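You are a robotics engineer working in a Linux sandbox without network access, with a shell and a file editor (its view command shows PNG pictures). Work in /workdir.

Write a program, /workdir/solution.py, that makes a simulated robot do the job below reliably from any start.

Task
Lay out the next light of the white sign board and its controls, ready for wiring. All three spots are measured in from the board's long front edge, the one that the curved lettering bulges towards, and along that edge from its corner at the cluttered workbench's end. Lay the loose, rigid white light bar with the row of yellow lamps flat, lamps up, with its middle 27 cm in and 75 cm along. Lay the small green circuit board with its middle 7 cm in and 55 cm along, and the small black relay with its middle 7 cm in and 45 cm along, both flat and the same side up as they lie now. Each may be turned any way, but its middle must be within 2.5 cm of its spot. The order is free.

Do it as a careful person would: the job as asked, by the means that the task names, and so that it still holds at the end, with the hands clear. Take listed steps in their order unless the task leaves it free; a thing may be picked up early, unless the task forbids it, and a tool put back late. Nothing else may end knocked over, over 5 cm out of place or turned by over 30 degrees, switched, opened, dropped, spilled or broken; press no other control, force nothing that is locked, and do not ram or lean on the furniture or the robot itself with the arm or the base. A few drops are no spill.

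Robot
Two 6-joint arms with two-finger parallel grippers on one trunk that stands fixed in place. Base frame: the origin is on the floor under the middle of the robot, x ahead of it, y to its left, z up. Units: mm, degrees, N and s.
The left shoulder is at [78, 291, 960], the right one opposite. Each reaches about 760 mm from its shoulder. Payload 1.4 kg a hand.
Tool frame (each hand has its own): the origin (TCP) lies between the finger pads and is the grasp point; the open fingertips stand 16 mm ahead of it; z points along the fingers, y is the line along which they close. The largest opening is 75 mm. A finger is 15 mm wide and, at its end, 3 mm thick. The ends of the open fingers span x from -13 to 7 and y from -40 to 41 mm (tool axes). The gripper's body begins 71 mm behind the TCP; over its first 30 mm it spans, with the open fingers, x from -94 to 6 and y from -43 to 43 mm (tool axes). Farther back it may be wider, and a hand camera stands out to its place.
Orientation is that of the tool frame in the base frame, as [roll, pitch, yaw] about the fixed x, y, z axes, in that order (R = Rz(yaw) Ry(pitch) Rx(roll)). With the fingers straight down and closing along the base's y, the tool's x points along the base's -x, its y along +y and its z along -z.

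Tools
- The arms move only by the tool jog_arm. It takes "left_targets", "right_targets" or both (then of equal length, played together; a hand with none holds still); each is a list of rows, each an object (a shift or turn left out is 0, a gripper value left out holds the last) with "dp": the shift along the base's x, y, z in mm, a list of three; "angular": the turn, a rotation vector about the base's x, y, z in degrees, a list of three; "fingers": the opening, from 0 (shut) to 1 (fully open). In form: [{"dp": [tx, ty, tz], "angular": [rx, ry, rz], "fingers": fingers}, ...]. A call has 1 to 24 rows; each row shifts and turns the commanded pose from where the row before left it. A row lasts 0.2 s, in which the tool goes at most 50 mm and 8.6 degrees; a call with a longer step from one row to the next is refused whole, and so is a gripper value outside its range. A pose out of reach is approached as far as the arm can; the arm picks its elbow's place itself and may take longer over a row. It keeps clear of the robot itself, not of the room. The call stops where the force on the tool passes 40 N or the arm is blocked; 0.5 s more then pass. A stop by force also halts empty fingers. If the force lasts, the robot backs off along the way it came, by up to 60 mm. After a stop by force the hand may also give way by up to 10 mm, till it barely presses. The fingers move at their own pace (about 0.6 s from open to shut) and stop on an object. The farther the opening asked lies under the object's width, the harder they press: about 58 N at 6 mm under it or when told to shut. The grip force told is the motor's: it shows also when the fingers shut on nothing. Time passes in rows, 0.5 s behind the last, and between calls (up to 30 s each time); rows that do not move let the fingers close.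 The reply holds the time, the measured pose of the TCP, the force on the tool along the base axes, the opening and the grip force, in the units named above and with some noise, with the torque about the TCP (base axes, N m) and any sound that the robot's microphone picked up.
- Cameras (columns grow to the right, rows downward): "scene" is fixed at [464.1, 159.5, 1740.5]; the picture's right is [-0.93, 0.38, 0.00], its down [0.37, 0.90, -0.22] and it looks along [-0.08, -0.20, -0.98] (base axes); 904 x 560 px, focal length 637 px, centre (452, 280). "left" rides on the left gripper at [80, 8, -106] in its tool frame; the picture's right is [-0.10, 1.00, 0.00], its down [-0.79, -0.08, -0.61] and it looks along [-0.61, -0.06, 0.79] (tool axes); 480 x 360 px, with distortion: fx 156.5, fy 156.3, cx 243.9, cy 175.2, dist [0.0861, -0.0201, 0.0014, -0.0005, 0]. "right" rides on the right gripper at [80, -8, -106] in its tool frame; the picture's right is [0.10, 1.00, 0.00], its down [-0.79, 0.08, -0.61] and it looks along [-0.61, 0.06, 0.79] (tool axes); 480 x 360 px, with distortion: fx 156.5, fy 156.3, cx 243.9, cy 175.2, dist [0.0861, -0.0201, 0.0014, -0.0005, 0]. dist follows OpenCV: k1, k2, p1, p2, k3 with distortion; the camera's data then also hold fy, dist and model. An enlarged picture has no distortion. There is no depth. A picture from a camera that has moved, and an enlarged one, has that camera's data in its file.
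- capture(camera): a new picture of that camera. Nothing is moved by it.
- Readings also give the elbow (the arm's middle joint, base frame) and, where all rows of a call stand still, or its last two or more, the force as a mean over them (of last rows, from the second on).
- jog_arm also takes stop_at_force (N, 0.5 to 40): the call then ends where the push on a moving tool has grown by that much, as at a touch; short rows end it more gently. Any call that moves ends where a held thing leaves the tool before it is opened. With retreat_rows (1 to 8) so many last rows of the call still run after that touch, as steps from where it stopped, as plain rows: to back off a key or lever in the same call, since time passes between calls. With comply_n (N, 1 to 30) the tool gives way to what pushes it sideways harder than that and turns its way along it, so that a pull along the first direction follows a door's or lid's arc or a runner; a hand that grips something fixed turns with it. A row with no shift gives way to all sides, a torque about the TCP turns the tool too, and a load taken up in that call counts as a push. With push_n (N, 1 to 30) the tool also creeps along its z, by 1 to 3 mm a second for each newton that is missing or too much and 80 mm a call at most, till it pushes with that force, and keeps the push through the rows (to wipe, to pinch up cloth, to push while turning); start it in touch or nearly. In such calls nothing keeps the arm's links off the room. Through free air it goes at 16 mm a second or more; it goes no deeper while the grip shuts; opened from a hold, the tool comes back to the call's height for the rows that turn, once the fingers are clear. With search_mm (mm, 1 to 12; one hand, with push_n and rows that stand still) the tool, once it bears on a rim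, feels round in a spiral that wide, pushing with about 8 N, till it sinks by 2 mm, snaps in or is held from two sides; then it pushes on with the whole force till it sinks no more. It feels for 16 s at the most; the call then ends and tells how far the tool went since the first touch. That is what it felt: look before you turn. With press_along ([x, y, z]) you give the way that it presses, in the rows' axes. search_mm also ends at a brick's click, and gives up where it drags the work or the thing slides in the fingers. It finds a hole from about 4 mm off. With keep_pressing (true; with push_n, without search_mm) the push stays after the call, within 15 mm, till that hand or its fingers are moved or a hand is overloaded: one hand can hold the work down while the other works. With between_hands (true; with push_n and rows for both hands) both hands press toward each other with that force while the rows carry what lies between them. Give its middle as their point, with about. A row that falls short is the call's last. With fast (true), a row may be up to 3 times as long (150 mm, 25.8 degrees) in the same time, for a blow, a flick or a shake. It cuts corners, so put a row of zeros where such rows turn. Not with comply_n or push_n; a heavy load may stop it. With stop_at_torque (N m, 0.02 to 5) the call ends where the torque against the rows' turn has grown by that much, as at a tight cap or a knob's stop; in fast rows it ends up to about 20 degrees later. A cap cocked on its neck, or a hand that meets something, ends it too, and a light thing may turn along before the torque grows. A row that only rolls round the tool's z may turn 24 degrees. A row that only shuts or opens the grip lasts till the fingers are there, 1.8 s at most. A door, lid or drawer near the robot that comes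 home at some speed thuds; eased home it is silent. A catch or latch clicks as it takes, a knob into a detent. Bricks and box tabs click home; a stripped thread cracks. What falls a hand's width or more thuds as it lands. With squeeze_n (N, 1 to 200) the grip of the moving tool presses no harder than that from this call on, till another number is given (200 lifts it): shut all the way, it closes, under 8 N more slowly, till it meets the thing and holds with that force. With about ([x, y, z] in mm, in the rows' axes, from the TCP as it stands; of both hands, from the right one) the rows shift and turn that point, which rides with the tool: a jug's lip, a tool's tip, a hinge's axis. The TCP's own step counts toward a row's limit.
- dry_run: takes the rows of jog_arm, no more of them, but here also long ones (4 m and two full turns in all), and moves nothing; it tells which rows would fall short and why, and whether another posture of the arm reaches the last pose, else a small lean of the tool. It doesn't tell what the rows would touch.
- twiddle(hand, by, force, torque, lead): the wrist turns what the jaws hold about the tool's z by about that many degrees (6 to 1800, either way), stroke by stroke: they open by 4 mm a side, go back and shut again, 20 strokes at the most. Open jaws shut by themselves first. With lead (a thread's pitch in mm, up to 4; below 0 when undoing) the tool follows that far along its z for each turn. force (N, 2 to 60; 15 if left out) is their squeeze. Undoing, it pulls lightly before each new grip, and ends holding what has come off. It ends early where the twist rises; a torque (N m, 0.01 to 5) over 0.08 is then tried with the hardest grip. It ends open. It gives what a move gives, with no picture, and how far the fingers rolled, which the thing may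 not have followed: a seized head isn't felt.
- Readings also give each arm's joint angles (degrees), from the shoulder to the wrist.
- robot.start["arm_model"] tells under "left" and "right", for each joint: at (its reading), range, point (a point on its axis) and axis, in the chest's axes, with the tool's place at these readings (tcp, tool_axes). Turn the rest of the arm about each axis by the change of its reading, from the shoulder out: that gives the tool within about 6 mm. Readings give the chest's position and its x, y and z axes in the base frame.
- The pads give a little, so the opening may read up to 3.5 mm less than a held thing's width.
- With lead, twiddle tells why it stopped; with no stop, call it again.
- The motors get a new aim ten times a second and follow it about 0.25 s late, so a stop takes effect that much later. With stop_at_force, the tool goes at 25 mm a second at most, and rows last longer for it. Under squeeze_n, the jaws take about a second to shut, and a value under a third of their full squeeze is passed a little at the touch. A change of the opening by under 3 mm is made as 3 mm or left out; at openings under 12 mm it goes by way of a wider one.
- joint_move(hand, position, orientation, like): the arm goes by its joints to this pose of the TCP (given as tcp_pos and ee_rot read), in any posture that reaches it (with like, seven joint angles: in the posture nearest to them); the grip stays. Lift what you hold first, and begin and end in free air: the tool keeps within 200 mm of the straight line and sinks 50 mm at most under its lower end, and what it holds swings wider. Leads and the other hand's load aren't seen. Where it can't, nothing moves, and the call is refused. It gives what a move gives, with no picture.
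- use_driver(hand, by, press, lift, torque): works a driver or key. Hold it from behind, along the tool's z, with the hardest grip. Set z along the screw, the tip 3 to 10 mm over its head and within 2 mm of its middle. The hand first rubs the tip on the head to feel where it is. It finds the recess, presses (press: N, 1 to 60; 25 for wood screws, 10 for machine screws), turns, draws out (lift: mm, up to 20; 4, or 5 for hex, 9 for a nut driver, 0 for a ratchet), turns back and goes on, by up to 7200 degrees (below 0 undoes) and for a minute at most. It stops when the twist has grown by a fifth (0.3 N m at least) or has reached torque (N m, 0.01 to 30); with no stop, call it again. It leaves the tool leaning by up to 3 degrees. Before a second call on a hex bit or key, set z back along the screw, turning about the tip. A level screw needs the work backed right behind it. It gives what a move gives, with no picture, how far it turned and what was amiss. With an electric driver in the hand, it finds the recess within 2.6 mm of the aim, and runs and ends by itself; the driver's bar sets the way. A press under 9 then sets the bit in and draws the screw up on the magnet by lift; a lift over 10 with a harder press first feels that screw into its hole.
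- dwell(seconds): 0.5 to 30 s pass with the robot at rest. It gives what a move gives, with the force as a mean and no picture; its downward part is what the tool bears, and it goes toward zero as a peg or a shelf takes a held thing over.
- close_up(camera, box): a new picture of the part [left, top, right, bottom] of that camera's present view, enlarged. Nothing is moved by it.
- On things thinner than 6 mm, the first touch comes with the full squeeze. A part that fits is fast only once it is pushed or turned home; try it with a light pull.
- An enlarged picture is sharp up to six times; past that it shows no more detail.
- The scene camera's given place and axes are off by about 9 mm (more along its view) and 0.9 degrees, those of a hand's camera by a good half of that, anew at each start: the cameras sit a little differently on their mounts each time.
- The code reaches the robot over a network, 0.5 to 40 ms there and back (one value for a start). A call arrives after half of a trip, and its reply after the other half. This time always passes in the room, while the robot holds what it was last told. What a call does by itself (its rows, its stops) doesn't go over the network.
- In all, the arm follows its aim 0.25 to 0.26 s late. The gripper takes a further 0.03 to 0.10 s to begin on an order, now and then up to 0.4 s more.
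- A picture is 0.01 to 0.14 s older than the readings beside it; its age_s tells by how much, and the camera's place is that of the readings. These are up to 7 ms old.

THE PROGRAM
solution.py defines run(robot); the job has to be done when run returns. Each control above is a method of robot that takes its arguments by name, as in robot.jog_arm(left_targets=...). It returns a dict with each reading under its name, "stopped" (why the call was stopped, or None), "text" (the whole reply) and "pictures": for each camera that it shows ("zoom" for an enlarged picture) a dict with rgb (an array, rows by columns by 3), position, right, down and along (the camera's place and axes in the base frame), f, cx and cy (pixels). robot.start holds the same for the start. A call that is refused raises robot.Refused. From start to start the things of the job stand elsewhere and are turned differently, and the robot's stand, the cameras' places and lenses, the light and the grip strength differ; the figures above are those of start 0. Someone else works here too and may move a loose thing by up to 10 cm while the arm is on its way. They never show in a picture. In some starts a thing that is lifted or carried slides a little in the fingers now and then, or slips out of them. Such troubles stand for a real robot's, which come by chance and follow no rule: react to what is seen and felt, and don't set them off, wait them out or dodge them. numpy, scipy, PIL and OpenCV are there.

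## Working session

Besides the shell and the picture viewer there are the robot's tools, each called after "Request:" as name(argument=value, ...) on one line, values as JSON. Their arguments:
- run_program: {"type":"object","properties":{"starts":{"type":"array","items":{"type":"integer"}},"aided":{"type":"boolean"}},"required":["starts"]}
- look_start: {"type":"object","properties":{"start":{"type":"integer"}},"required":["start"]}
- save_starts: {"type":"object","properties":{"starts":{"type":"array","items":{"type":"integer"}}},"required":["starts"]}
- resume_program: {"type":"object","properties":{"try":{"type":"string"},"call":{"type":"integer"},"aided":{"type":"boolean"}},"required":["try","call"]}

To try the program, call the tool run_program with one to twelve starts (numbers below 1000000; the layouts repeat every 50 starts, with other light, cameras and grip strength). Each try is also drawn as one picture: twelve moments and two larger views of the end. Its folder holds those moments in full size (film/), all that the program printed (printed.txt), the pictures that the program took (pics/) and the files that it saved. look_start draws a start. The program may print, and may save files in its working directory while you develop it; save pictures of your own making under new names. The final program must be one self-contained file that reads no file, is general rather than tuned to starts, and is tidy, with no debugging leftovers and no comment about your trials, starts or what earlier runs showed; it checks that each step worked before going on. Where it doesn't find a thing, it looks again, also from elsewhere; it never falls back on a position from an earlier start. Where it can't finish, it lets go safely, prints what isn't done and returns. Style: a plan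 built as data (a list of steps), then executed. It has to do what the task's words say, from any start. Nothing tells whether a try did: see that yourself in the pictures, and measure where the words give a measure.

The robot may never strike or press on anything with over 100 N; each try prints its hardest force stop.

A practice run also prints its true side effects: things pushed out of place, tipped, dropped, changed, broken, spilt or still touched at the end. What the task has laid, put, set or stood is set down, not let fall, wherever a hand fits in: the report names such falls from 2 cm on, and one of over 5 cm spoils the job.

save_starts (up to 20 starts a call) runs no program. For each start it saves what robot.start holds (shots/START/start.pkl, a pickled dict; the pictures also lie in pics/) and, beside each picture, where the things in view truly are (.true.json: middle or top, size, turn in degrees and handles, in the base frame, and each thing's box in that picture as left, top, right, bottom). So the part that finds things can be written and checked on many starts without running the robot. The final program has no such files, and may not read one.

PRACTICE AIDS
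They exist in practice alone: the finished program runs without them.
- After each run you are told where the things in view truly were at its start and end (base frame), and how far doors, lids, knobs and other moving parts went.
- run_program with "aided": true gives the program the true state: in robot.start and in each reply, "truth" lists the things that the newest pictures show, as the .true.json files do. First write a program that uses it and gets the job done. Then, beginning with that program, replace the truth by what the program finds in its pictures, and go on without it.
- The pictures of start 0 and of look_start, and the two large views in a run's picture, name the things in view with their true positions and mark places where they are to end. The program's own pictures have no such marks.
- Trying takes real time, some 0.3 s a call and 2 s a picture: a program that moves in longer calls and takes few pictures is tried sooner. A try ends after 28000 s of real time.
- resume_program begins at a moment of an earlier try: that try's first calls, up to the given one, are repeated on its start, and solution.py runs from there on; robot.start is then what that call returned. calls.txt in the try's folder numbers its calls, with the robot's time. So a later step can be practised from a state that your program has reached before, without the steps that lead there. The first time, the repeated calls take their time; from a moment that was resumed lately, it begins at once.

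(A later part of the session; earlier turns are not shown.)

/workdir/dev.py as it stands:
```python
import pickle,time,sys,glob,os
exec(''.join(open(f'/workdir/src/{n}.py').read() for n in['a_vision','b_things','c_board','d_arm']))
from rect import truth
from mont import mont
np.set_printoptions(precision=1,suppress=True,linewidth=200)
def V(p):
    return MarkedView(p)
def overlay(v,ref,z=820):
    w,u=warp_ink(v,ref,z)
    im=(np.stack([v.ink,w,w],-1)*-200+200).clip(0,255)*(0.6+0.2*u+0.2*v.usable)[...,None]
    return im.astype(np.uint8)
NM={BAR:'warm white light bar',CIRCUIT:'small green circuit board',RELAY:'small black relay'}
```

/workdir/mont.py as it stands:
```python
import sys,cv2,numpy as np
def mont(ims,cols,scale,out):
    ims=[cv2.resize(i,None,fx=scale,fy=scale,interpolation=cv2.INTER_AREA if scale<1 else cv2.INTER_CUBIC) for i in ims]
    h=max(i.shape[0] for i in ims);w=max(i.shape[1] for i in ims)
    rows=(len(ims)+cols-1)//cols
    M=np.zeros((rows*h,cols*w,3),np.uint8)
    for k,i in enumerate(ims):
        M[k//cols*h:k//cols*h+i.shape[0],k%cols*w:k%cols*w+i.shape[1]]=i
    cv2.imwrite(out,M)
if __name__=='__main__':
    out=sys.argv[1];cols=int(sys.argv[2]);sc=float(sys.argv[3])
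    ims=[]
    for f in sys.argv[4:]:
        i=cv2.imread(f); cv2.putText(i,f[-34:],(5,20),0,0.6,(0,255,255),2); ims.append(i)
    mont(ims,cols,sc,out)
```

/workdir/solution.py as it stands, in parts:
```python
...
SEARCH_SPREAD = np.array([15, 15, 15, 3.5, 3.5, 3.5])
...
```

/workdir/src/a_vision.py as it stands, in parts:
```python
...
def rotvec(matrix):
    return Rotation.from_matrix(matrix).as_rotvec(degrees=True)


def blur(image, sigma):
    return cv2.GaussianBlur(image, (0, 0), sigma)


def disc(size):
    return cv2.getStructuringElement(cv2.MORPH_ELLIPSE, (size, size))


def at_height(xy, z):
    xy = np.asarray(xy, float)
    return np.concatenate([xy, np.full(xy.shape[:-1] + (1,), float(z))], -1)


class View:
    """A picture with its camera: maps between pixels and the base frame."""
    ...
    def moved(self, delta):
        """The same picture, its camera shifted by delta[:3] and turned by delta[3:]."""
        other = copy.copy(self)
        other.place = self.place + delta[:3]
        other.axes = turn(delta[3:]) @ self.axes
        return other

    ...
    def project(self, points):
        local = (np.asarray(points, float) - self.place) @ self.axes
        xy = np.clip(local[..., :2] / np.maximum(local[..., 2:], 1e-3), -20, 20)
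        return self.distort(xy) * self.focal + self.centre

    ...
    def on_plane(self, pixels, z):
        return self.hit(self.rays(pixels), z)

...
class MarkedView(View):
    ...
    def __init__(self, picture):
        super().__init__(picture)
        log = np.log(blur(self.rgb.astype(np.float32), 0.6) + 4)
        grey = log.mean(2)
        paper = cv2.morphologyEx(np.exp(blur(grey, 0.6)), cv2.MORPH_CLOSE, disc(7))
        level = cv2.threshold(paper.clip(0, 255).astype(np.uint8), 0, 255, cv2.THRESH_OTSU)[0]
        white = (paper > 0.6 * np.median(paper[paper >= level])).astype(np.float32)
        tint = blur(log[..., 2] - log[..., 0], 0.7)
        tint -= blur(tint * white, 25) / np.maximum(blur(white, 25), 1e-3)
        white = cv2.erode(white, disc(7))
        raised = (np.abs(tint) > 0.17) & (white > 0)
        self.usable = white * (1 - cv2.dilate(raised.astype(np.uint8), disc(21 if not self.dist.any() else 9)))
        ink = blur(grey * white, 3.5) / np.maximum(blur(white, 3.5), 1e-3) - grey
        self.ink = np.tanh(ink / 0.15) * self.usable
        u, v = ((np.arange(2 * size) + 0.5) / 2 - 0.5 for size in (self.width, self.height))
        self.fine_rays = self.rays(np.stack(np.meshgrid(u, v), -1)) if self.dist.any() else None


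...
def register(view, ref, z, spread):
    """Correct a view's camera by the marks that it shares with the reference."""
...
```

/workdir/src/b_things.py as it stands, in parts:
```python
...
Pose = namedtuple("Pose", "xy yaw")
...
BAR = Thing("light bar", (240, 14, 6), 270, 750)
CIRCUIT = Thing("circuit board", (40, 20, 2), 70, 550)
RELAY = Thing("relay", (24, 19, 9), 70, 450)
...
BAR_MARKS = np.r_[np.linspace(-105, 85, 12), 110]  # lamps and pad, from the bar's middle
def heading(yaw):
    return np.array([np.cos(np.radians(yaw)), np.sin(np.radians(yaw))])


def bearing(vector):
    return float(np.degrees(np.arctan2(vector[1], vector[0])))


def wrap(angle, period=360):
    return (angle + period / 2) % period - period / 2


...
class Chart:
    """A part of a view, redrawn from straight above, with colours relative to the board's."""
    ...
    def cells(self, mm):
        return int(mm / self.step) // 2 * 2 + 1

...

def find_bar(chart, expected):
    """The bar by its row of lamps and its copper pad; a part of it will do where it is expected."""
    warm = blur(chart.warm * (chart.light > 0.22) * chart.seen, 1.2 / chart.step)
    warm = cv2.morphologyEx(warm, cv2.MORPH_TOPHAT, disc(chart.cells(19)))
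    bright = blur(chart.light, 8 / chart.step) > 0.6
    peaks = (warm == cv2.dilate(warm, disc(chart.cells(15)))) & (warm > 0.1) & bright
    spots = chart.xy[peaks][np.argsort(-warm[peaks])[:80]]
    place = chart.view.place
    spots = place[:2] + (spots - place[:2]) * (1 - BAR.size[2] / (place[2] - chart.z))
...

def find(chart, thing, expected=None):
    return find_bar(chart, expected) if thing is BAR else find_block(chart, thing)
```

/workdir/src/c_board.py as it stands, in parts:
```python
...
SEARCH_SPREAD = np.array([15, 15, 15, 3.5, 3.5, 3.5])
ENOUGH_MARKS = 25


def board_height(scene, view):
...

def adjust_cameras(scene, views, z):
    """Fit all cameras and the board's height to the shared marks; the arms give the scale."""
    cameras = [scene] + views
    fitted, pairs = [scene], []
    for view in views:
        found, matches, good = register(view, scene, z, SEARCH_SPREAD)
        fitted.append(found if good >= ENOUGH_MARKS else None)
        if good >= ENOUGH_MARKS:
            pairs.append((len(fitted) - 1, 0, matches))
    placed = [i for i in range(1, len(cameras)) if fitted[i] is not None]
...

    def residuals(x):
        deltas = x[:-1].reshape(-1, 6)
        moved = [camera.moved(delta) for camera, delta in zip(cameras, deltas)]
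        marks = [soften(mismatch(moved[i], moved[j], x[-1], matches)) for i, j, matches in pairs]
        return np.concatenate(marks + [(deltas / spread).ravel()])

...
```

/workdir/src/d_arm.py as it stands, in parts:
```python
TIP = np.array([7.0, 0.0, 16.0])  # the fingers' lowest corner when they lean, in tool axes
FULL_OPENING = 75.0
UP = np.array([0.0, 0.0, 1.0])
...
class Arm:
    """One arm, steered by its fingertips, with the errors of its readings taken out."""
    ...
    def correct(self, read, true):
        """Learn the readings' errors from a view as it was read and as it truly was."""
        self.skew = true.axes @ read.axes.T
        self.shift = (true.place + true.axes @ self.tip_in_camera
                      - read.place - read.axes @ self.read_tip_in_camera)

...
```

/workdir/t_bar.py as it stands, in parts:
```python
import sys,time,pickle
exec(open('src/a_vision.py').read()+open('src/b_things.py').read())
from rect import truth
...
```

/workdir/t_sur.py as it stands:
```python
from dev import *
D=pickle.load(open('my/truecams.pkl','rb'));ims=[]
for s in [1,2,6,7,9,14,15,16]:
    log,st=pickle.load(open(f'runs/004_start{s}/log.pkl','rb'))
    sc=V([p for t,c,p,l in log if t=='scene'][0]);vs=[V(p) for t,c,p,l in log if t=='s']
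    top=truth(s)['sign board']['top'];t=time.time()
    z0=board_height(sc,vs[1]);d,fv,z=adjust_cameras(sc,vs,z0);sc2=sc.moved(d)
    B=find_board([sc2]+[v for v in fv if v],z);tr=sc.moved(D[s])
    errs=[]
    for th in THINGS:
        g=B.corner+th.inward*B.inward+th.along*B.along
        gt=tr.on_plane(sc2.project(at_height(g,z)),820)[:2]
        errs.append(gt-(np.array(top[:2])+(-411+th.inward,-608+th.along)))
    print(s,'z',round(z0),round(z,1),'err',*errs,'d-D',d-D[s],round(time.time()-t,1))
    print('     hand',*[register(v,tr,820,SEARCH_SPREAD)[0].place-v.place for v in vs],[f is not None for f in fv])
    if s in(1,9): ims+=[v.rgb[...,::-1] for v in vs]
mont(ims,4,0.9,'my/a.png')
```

View /workdir/my/a.png

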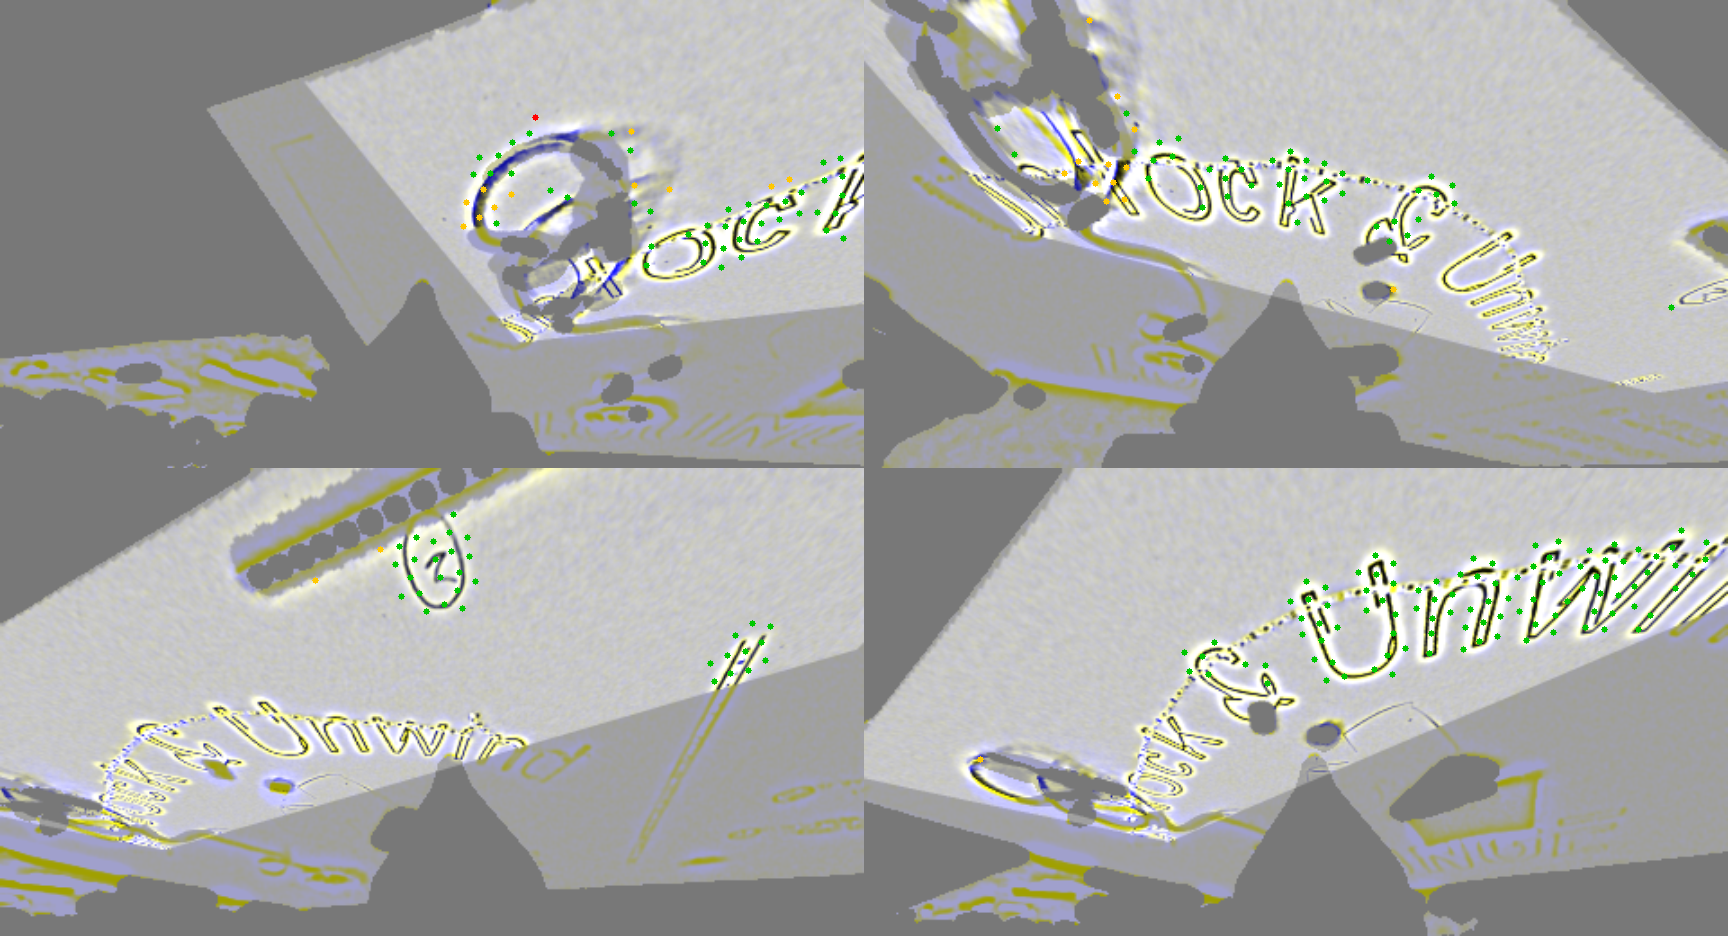

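```bash
cd /workdir; python3 - <<'E'
s=open('src/b_things.py').read()
i=s.index('def find_bar');j=s.index('def find(chart')
s=s[:i]+'''def lamp_row(chart):
    """The longest straight row of warm-coloured spots, at the height of the bar's top."""
    warm = blur(chart.warm * (chart.light > 0.22) * chart.seen, 1.5 / chart.step)
    warm = cv2.morphologyEx(warm, cv2.MORPH_TOPHAT, disc(chart.cells(19)))
    bright = blur(chart.light, 8 / chart.step) > 0.6
    peaks = (warm == cv2.dilate(warm, disc(chart.cells(15)))) & (warm > 0.09) & bright
    core = np.maximum(warm - 0.5 * cv2.dilate(warm, disc(chart.cells(13))), 0).astype(float)
    window = (chart.cells(11),) * 2
    spots = cv2.blur(chart.xy * core[..., None], window)[peaks] / cv2.blur(core, window)[peaks][:, None]
    place = chart.view.place
    spots = spots[np.argsort(-warm[peaks])[:80]]
    spots = place[:2] + (spots - place[:2]) * (1 - BAR.size[2] / (place[2] - chart.z))
    row = spots[:0]
    for i, first in enumerate(spots):
        for second in spots[i + 1:]:
            span = np.linalg.norm(second - first)
            if not 45 < span < BAR.size[0]:
                continue
            way = (second - first) / span
            along, across = (spots - first) @ way, (spots - first) @ (-way[1], way[0])
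            members = (np.abs(across) < 2.5) & (along > -1) & (along < span + 1)
            if members.sum() > len(row) and np.diff(np.sort(along[members])).max() < 48:
                row = spots[members]
    return row


def measure_bar(chart, expected=None):
    """The bar's pose and its apparent scale, by its lamps and pad; part of it will do if expected."""
    row = lamp_row(chart)
    needed = len(BAR_MARKS) - 1 if expected is None else 4
    best, most = (None, None), -np.inf
    if len(row) < needed:
        return best
    middle = row.mean(0)
    axis = np.linalg.svd(row - middle)[2][0]
    for way in (axis, -axis):
        along = (row - middle) @ way
        for shift in (along[:, None] - BAR_MARKS).ravel():
            spots, marks = np.nonzero(np.abs(along[:, None] - shift - BAR_MARKS) < 4.5)
            if len(spots) < needed:
                continue
            scale, centre = np.polyfit(BAR_MARKS[marks], along[spots], 1)
            pose = Pose(middle + way * centre, bearing(way))
            score = len(spots) - np.std(along[spots] - scale * BAR_MARKS[marks])
            if expected is not None:
                score -= np.linalg.norm(pose.xy - expected.xy) / 30
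            if score > most:
                best, most = (pose, scale), score
    return best


'''+s[j:]
s=s.replace("return find_bar(chart, expected) if","return measure_bar(chart, expected)[0] if")
open('src/b_things.py','w').write(s)
s=open('src/c_board.py').read()
s=s.replace('"""Fit all cameras and the board\'s height to the shared marks; the arms give the scale."""','"""Fit all cameras and the board\'s height to the shared marks, with the bar as a ruler."""')
s=s.replace('''
    def residuals(x):''','''    ruler = bar_ends(scene, z)

    def residuals(x):''')
s=s.replace('''        return np.concatenate(marks +''','''        if ruler is not None:
            ends = moved[0].on_plane(ruler, x[-1] + BAR.size[2])
            marks.append([(np.linalg.norm(ends[0] - ends[1]) - BAR.size[0]) / 0.3])
        return np.concatenate(marks +''')
s=s.replace('''def adjust_cameras''','''def bar_ends(view, z):
    """The pixels of the bar's two ends, or None."""
    pose, scale = measure_bar(Chart(view, z, *WORK_AREA))
    if pose is None:
        return None
    half = heading(pose.yaw) * scale * BAR.size[0] / 2
    return view.project(at_height([pose.xy - half, pose.xy + half], z + BAR.size[2]))


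def adjust_cameras''')
s=s.replace("ENOUGH_MARKS = 25\n","ENOUGH_MARKS = 25\nWORK_AREA = (230, -560), (900, 640)  # what the two arms can cover, as low and high corner\n")
open('src/c_board.py','w').write(s)
E
python3 - <<'E'
from dev import *
D=pickle.load(open('my/truecams.pkl','rb'));o=[]
for s in range(20):
    st=pickle.load(open(f'shots/{s}/start.pkl','rb'));v=View(st['pictures']['scene']).moved(D[s])
    p,k=measure_bar(Chart(v,820,*WORK_AREA))
    if p: o.append((k-1)*1000)
print(np.array(o))
E
python3 t_sur.py | grep err;  sed -i 's/disc(21 if/disc(45 if/' src/a_vision.py; python3 t_sur.py | grep err
```

```text
[1.9 2.  3.  1.1 1.6 1.2 1.4 4.3 0.8 1.6 1.5 1.9 1.7 1.  1.5 0.1]
1 z 818 822.6 err [-1.6 -3.8] [-1.5 -3.8] [-0.8 -3.8] d-D [-0.2  4.5  0.2 -0.2  0.2  1. ] 7.7
2 z 821 818.2 err [-1.6 -2.9] [-1.7 -2.7] [-1.6 -2.2] d-D [ 5.1 -1.9 -4.2  0.   0.1  0. ] 7.8
6 z 818 819.2 err [-1.8 -2. ] [-1.8 -1.8] [-1.3 -1.6] d-D [-2.6 -5.6 -3.2  0.1 -0.1 -0.5] 7.7
7 z 815 818.8 err [-1.9 -2. ] [-1.8 -1.7] [-1.4 -1.3] d-D [ 0.7 -5.2 -2.2  0.2  0.   0.3] 7.6
9 z 818 819.8 err [-1.7 -3.2] [-1.6 -3.2] [-1.3 -3.2] d-D [-2.5  3.2 -0.2 -0.3  0.1  0.3] 7.4
14 z 822 817.8 err [-2.1 -8.7] [-1.9 -8.7] [-1.5 -9.1] d-D [ 0.9 -3.4 -2.1 -0.1 -0.1  0. ] 7.5
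15 z 841 816.1 err [-1.5 -2.2] [-1.5 -1.8] [-1.  -1.2] d-D [ -0.  -14.5  -6.1   0.1  -0.   -0.4] 7.7
16 z 826 820.8 err [-1.4 -3.6] [-1.5 -3.5] [-1.2 -3.4] d-D [ 0.2  1.5 -1.3 -0.1  0.1 -0.2] 7.9
1 z 819 822.6 err [-1.5 -3.2] [-1.4 -3. ] [-0.7 -2.8] d-D [-0.5  1.8  0.6 -0.   0.2  1. ] 7.5
2 z 823 817.9 err [-1.5 -2.8] [-1.5 -2.6] [-1.1 -2.3] d-D [ 3.8 -1.7 -4.4  0.   0.1  0.1] 7.3
6 z 819 818.8 err [-1.8 -3. ] [-1.8 -2.9] [-1.5 -2.8] d-D [-2.5 -4.4 -2.1 -0.  -0.1 -0.5] 7.4
7 z 816 818.7 err [-1.8 -1.8] [-1.8 -1.4] [-1.4 -1. ] d-D [ 0.7 -5.4 -2.3  0.2  0.   0.3] 7.5
9 z 819 820.0 err [-1.9 -3.4] [-1.7 -3.4] [-1.3 -3.5] d-D [-2.3  3.2  0.  -0.3  0.1  0.3] 7.3
14 z 809 817.2 err [-2.1 -9.8] [-2.  -9.9] [ -1.6 -10.3] d-D [-1.6 -3.1 -1.3 -0.1 -0.3 -0. ] 7.6
15 z 840 816.1 err [-1.5 -2.4] [-1.5 -2. ] [-1.  -1.5] d-D [  0.7 -14.3  -6.2   0.1   0.1  -0.4] 7.1
16 z 824 821.0 err [-1.4 -2.5] [-1.4 -2.3] [-1.1 -1.9] d-D [ 0.6  0.6 -1.1  0.   0.1 -0.2] 7.6
```

```bash
cd /workdir; sed -i 's/disc(45 if/disc(33 if/' src/a_vision.py; cat >> src/d_arm.py <<'E'


def fingertip_in_camera(view, tip, tool, opening):
    """Where the point between the open fingertips truly is in a hand camera's axes, or None."""
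    grey = view.rgb.astype(np.float32).mean(2)
    span = opening + FINGER_END
    rays = []
    for side in (-0.5, 0.5):
        guess = view.project(view.place + view.axes @ (tip + side * span * tool[:, 1]))
        patch = cv2.resize(cv2.getRectSubPix(grey, (41, 41), tuple(guess)), (164, 164), interpolation=cv2.INTER_CUBIC)
        white, black = np.median(patch[:30]), np.percentile(patch[130:], 10)
        labels = cv2.connectedComponents(
            cv2.morphologyEx((patch < (white + black) / 2).astype(np.uint8), cv2.MORPH_OPEN, disc(7)))[1]
        finger = np.bincount(labels[-1], minlength=2)[1:].argmax() + 1
        rows, columns = np.nonzero(labels == finger)
        if white < 2.5 * black or len(rows) < 600 or rows.min() < 20:
            return None
        top = rows < rows.min() + 8
        rays.append(view.rays(guess + (np.array([columns[top].mean(), rows.min()]) - 81.5) / 4))
    depths = np.linalg.lstsq(np.stack([-rays[0], rays[1]], -1), span * tool[:, 1], rcond=None)[0]
    return (rays[0] * depths[0] + rays[1] * depths[1]) / 2
E
sed -i 's/^FULL_OPENING = 75.0/FULL_OPENING = 75.0\nFINGER_END = 3.0/' src/d_arm.py
cat > t_hov.py <<'E'
from dev import *
class Rb: pass
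ims=[]
for s in [1,2,6,7,9,14,15,16]:
    log,st=pickle.load(open(f'runs/004_start{s}/log.pkl','rb'));rb=Rb();rb.start=st
    A={h:Arm(rb,h) for h in('left','right')}
    sc=V([p for t,c,p,l in log if t=='scene'][0]);vs=[V(p) for t,c,p,l in log if t=='s']
    d,fv,z=adjust_cameras(sc,vs,820);sc=sc.moved(d);ch=Chart(sc,z,*WORK_AREA)
    print('start',s)
    for t,c,p,l in log:
        if t=='s' or c=='scene':continue
        a=A[c];v=V(p)
        tp=fingertip_in_camera(v,a.read_tip_in_camera,a.tool_in_camera,l[c+'_opening'])
        tps=None if tp is None else (tp-a.read_tip_in_camera)@a.tool_in_camera
        if t=='open': print('  ',c,'tip',tps);continue
        n,h,lean=t.split('|');th=RELAY if 'relay' in n else CIRCUIT
        f,m,g=register(v,sc,z,SEARCH_SPREAD);a.correct(v,f);P=find(ch,th)
        Q=find(Chart(f,z,P.xy-60,P.xy+60,.5),th)
        print('  ',c,th.name[:3],h,lean,f'{g}/{len(m.pixels)}',a.shift,rotvec(a.skew),'thing',None if Q is None else np.r_[Q.xy-P.xy,wrap(Q.yaw-P.yaw,180)],'tip',tps)
        if s in(1,2,7): ims.append(v.rgb[:230,:,::-1])
mont(ims,4,0.9,'my/a.png')
E
python3 t_hov.py
```

```text
start 1
   right tip [-2.3  5.5 -3.9]
   left tip [-2.1 -1.1 -8.6]
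   right rel 80 10 113/113 [ 2.1 -1.5  0.9] [-1.5 -0.9  3. ] thing [ -0.9   1.1 -87.5] tip [-2.   5.5 -4.1]
   right rel 45 10 127/128 [ 1.9 -0.9  1.3] [-1.5 -0.8  3.1] thing [-0.5  0.1 -7.7] tip [-2.   5.6 -4.4]
   left cir 80 44 95/102 [ -0.7   9.1 -10.7] [1.5 2.  0.2] thing [-0.1  0.4  0.2] tip None
   left cir 45 44 88/100 [  0.9  10.9 -10. ] [1.4 1.9 0.3] thing [-0.2  0.4 -1.5] tip [ 12.6   4.7 -28.2]
start 2
   right tip [-2.8 -1.6 -3.6]
   left tip [1.7 0.6 2.5]
   right rel 80 52 38/43 [-2.8  3.6  1.8] [ 1.2 -2.3 -0.2] thing [-2.8 -0.2 -1.5] tip [-14.5  -7.8  31.8]
   right rel 45 52 35/39 [-3.9  1.3  3.7] [ 1.2 -2.4 -0.2] thing [-2.5 -1.2 -1.9] tip [ -6.1 -10.6   8.8]
   right cir 80 46 93/101 [-2.2  2.2  2.6] [ 1.2 -2.  -0.2] thing [-0.5 -0.5  1. ] tip None
   right cir 45 46 66/77 [-2.6  1.9  2. ] [ 1.2 -1.9 -0.3] thing [-0.7 -0.7  0.5] tip [-24.5  -0.6  49. ]
start 6
   right tip [-3.2 -1.9 -4.6]
   left tip [-2.4  0.8 -0.1]
   right rel 80 38 100/104 [-1.9 -1.1 -2.3] [-1.6 -1.  -1. ] thing [-0.7 -0.1  8.1] tip [-29.4  -4.1  60.4]
   right rel 45 38 87/91 [-2.2 -0.6 -2.3] [-1.6 -0.9 -1. ] thing None tip [-10.8  -3.5   6.1]
   left cir 80 26 128/129 [-0.5 -1.  -2.6] [ 2.   0.7 -1.3] thing [-0.4  0.4 -1.8] tip [ 2.   2.7 -7.9]
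   left cir 45 26 119/120 [ 0.1 -0.5 -2.1] [ 2.   0.7 -1.3] thing [-0.4  0.3  0.8] tip [-2.3  0.7 -0.2]
start 7
   right tip [-4.5  0.1  3.5]
   left tip [ 6.8 -2.1 -3.6]
   right rel 80 24 128/132 [-4.7 -0.7  2.5] [ 0.2 -1.6 -0.7] thing [-0.1 -0.3  5.6] tip [-4.3  0.1  3.5]
   right rel 45 24 120/124 [-5.  -1.1  3.2] [ 0.3 -1.7 -0.6] thing [-0.2 -0.3  4.1] tip [-4.4  0.1  3.4]
   right cir 80 52 61/67 [-7.7 -1.9  0. ] [ 0.5 -1.1 -0.6] thing [-0.7 -0.4  0.2] tip [ 11.8  -8.9 -19.3]
   right cir 45 52 46/51 [-7.3 -1.9 -0.3] [ 0.6 -1.1 -0.6] thing [-1.8 -0.7 -0.3] tip [-4.4  0.1  4.3]
start 9
   right tip [ 9.7  2.4 -7.1]
   left tip [-3.3  1.5  2.7]
   right rel 80 10 111/112 [ 5.6  1.4 -3.8] [ 1.7  0.4 -0.1] thing [-0.9  0.1 -2.2] tip [ 9.9  2.3 -6.8]
   right rel 45 10 122/122 [ 6.   1.  -3.5] [ 1.7  0.4 -0.1] thing [-0.8 -0.1  5.6] tip [ 11.4   1.6 -10.2]
   left cir 80 26 134/134 [-15.6   6.6  -5.3] [ 1.8  3.9 -0.9] thing [-0.4  0.3 -0.7] tip [-2.7  1.6  1.9]
   left cir 45 26 121/122 [-15.3   6.3  -4.7] [ 1.9  3.9 -0.8] thing [-0.4  0.4 -1.1] tip [-2.6  1.6  2. ]
start 14
   right tip [ 5.2 -5.4 -6.9]
   left tip [-1.8  5.5 -5.3]
   left rel 80 28 94/99 [ -1.7  -2.5 -11.1] [0.5 2.5 0.2] thing [-0.7  0.7 -0.4] tip [-1.7  5.4 -5.3]
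   left rel 45 28 91/102 [ -1.4  -1.7 -10.8] [0.6 2.5 0.3] thing [-1.3  1.   0.8] tip [-1.9  5.5 -5.3]
   right cir 80 20 122/122 [-6.4 -4.  -1.9] [-4.1 -0.2 -0.9] thing [-0.6 -0.2 -0.2] tip [-3.7 -9.6  5.9]
   right cir 45 20 123/124 [-7.1 -3.7 -0.5] [-4.  -0.4 -0.8] thing [-0.7 -0.1 -0.2] tip [-3.7 -9.5  5.5]
start 15
   right tip [ 1.5 -1.8 -3.5]
   left tip [-16.7  -2.3   8.1]
   right rel 80 10 125/127 [ -0.7 -12.6  -4.9] [-4.7  0.7  2.1] thing [-0.7 -0.2 -2.4] tip [ 1.6 -1.8 -4. ]
   right rel 45 10 133/134 [ -0.7 -12.1  -5. ] [-4.7  0.6  2.1] thing [-0.7 -0.1 -1.3] tip [ 1.7 -1.8 -4.1]
   left cir 80 22 134/134 [-15.4   2.9  -2.2] [ 1.9  0.2 -5.4] thing [-0.3  0.2 -0.7] tip None
   left cir 45 22 131/132 [-15.5   2.4  -3.2] [ 2.   0.5 -5.4] thing [-0.5  0.3 -0.6] tip None
start 16
   right tip [ 1.5 -4.  -5. ]
   left tip [-4.3  1.9 -2.1]
   right rel 80 26 94/101 [-2.1  4.5 -1.4] [-2.1 -0.4  2.8] thing [-0.9 -0.5  0.4] tip [ 1.8 -3.9 -5.8]
   right rel 45 26 83/91 [-1.3  3.4 -2.2] [-2.1 -0.3  2.7] thing [-1.3 -0.7  2.1] tip [ 1.7 -3.9 -5.6]
   left cir 80 10 127/127 [-3.7  5.4 -0.5] [ 3.5 -0.5 -2.9] thing [-0.2  0.1 -0. ] tip [-4.1  1.8 -2. ]
   left cir 45 10 121/122 [-3.7  5.2 -0.4] [ 3.5 -0.5 -3. ] thing [-0.1  0.  -0.5] tip [-4.1  1.8 -2. ]
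```

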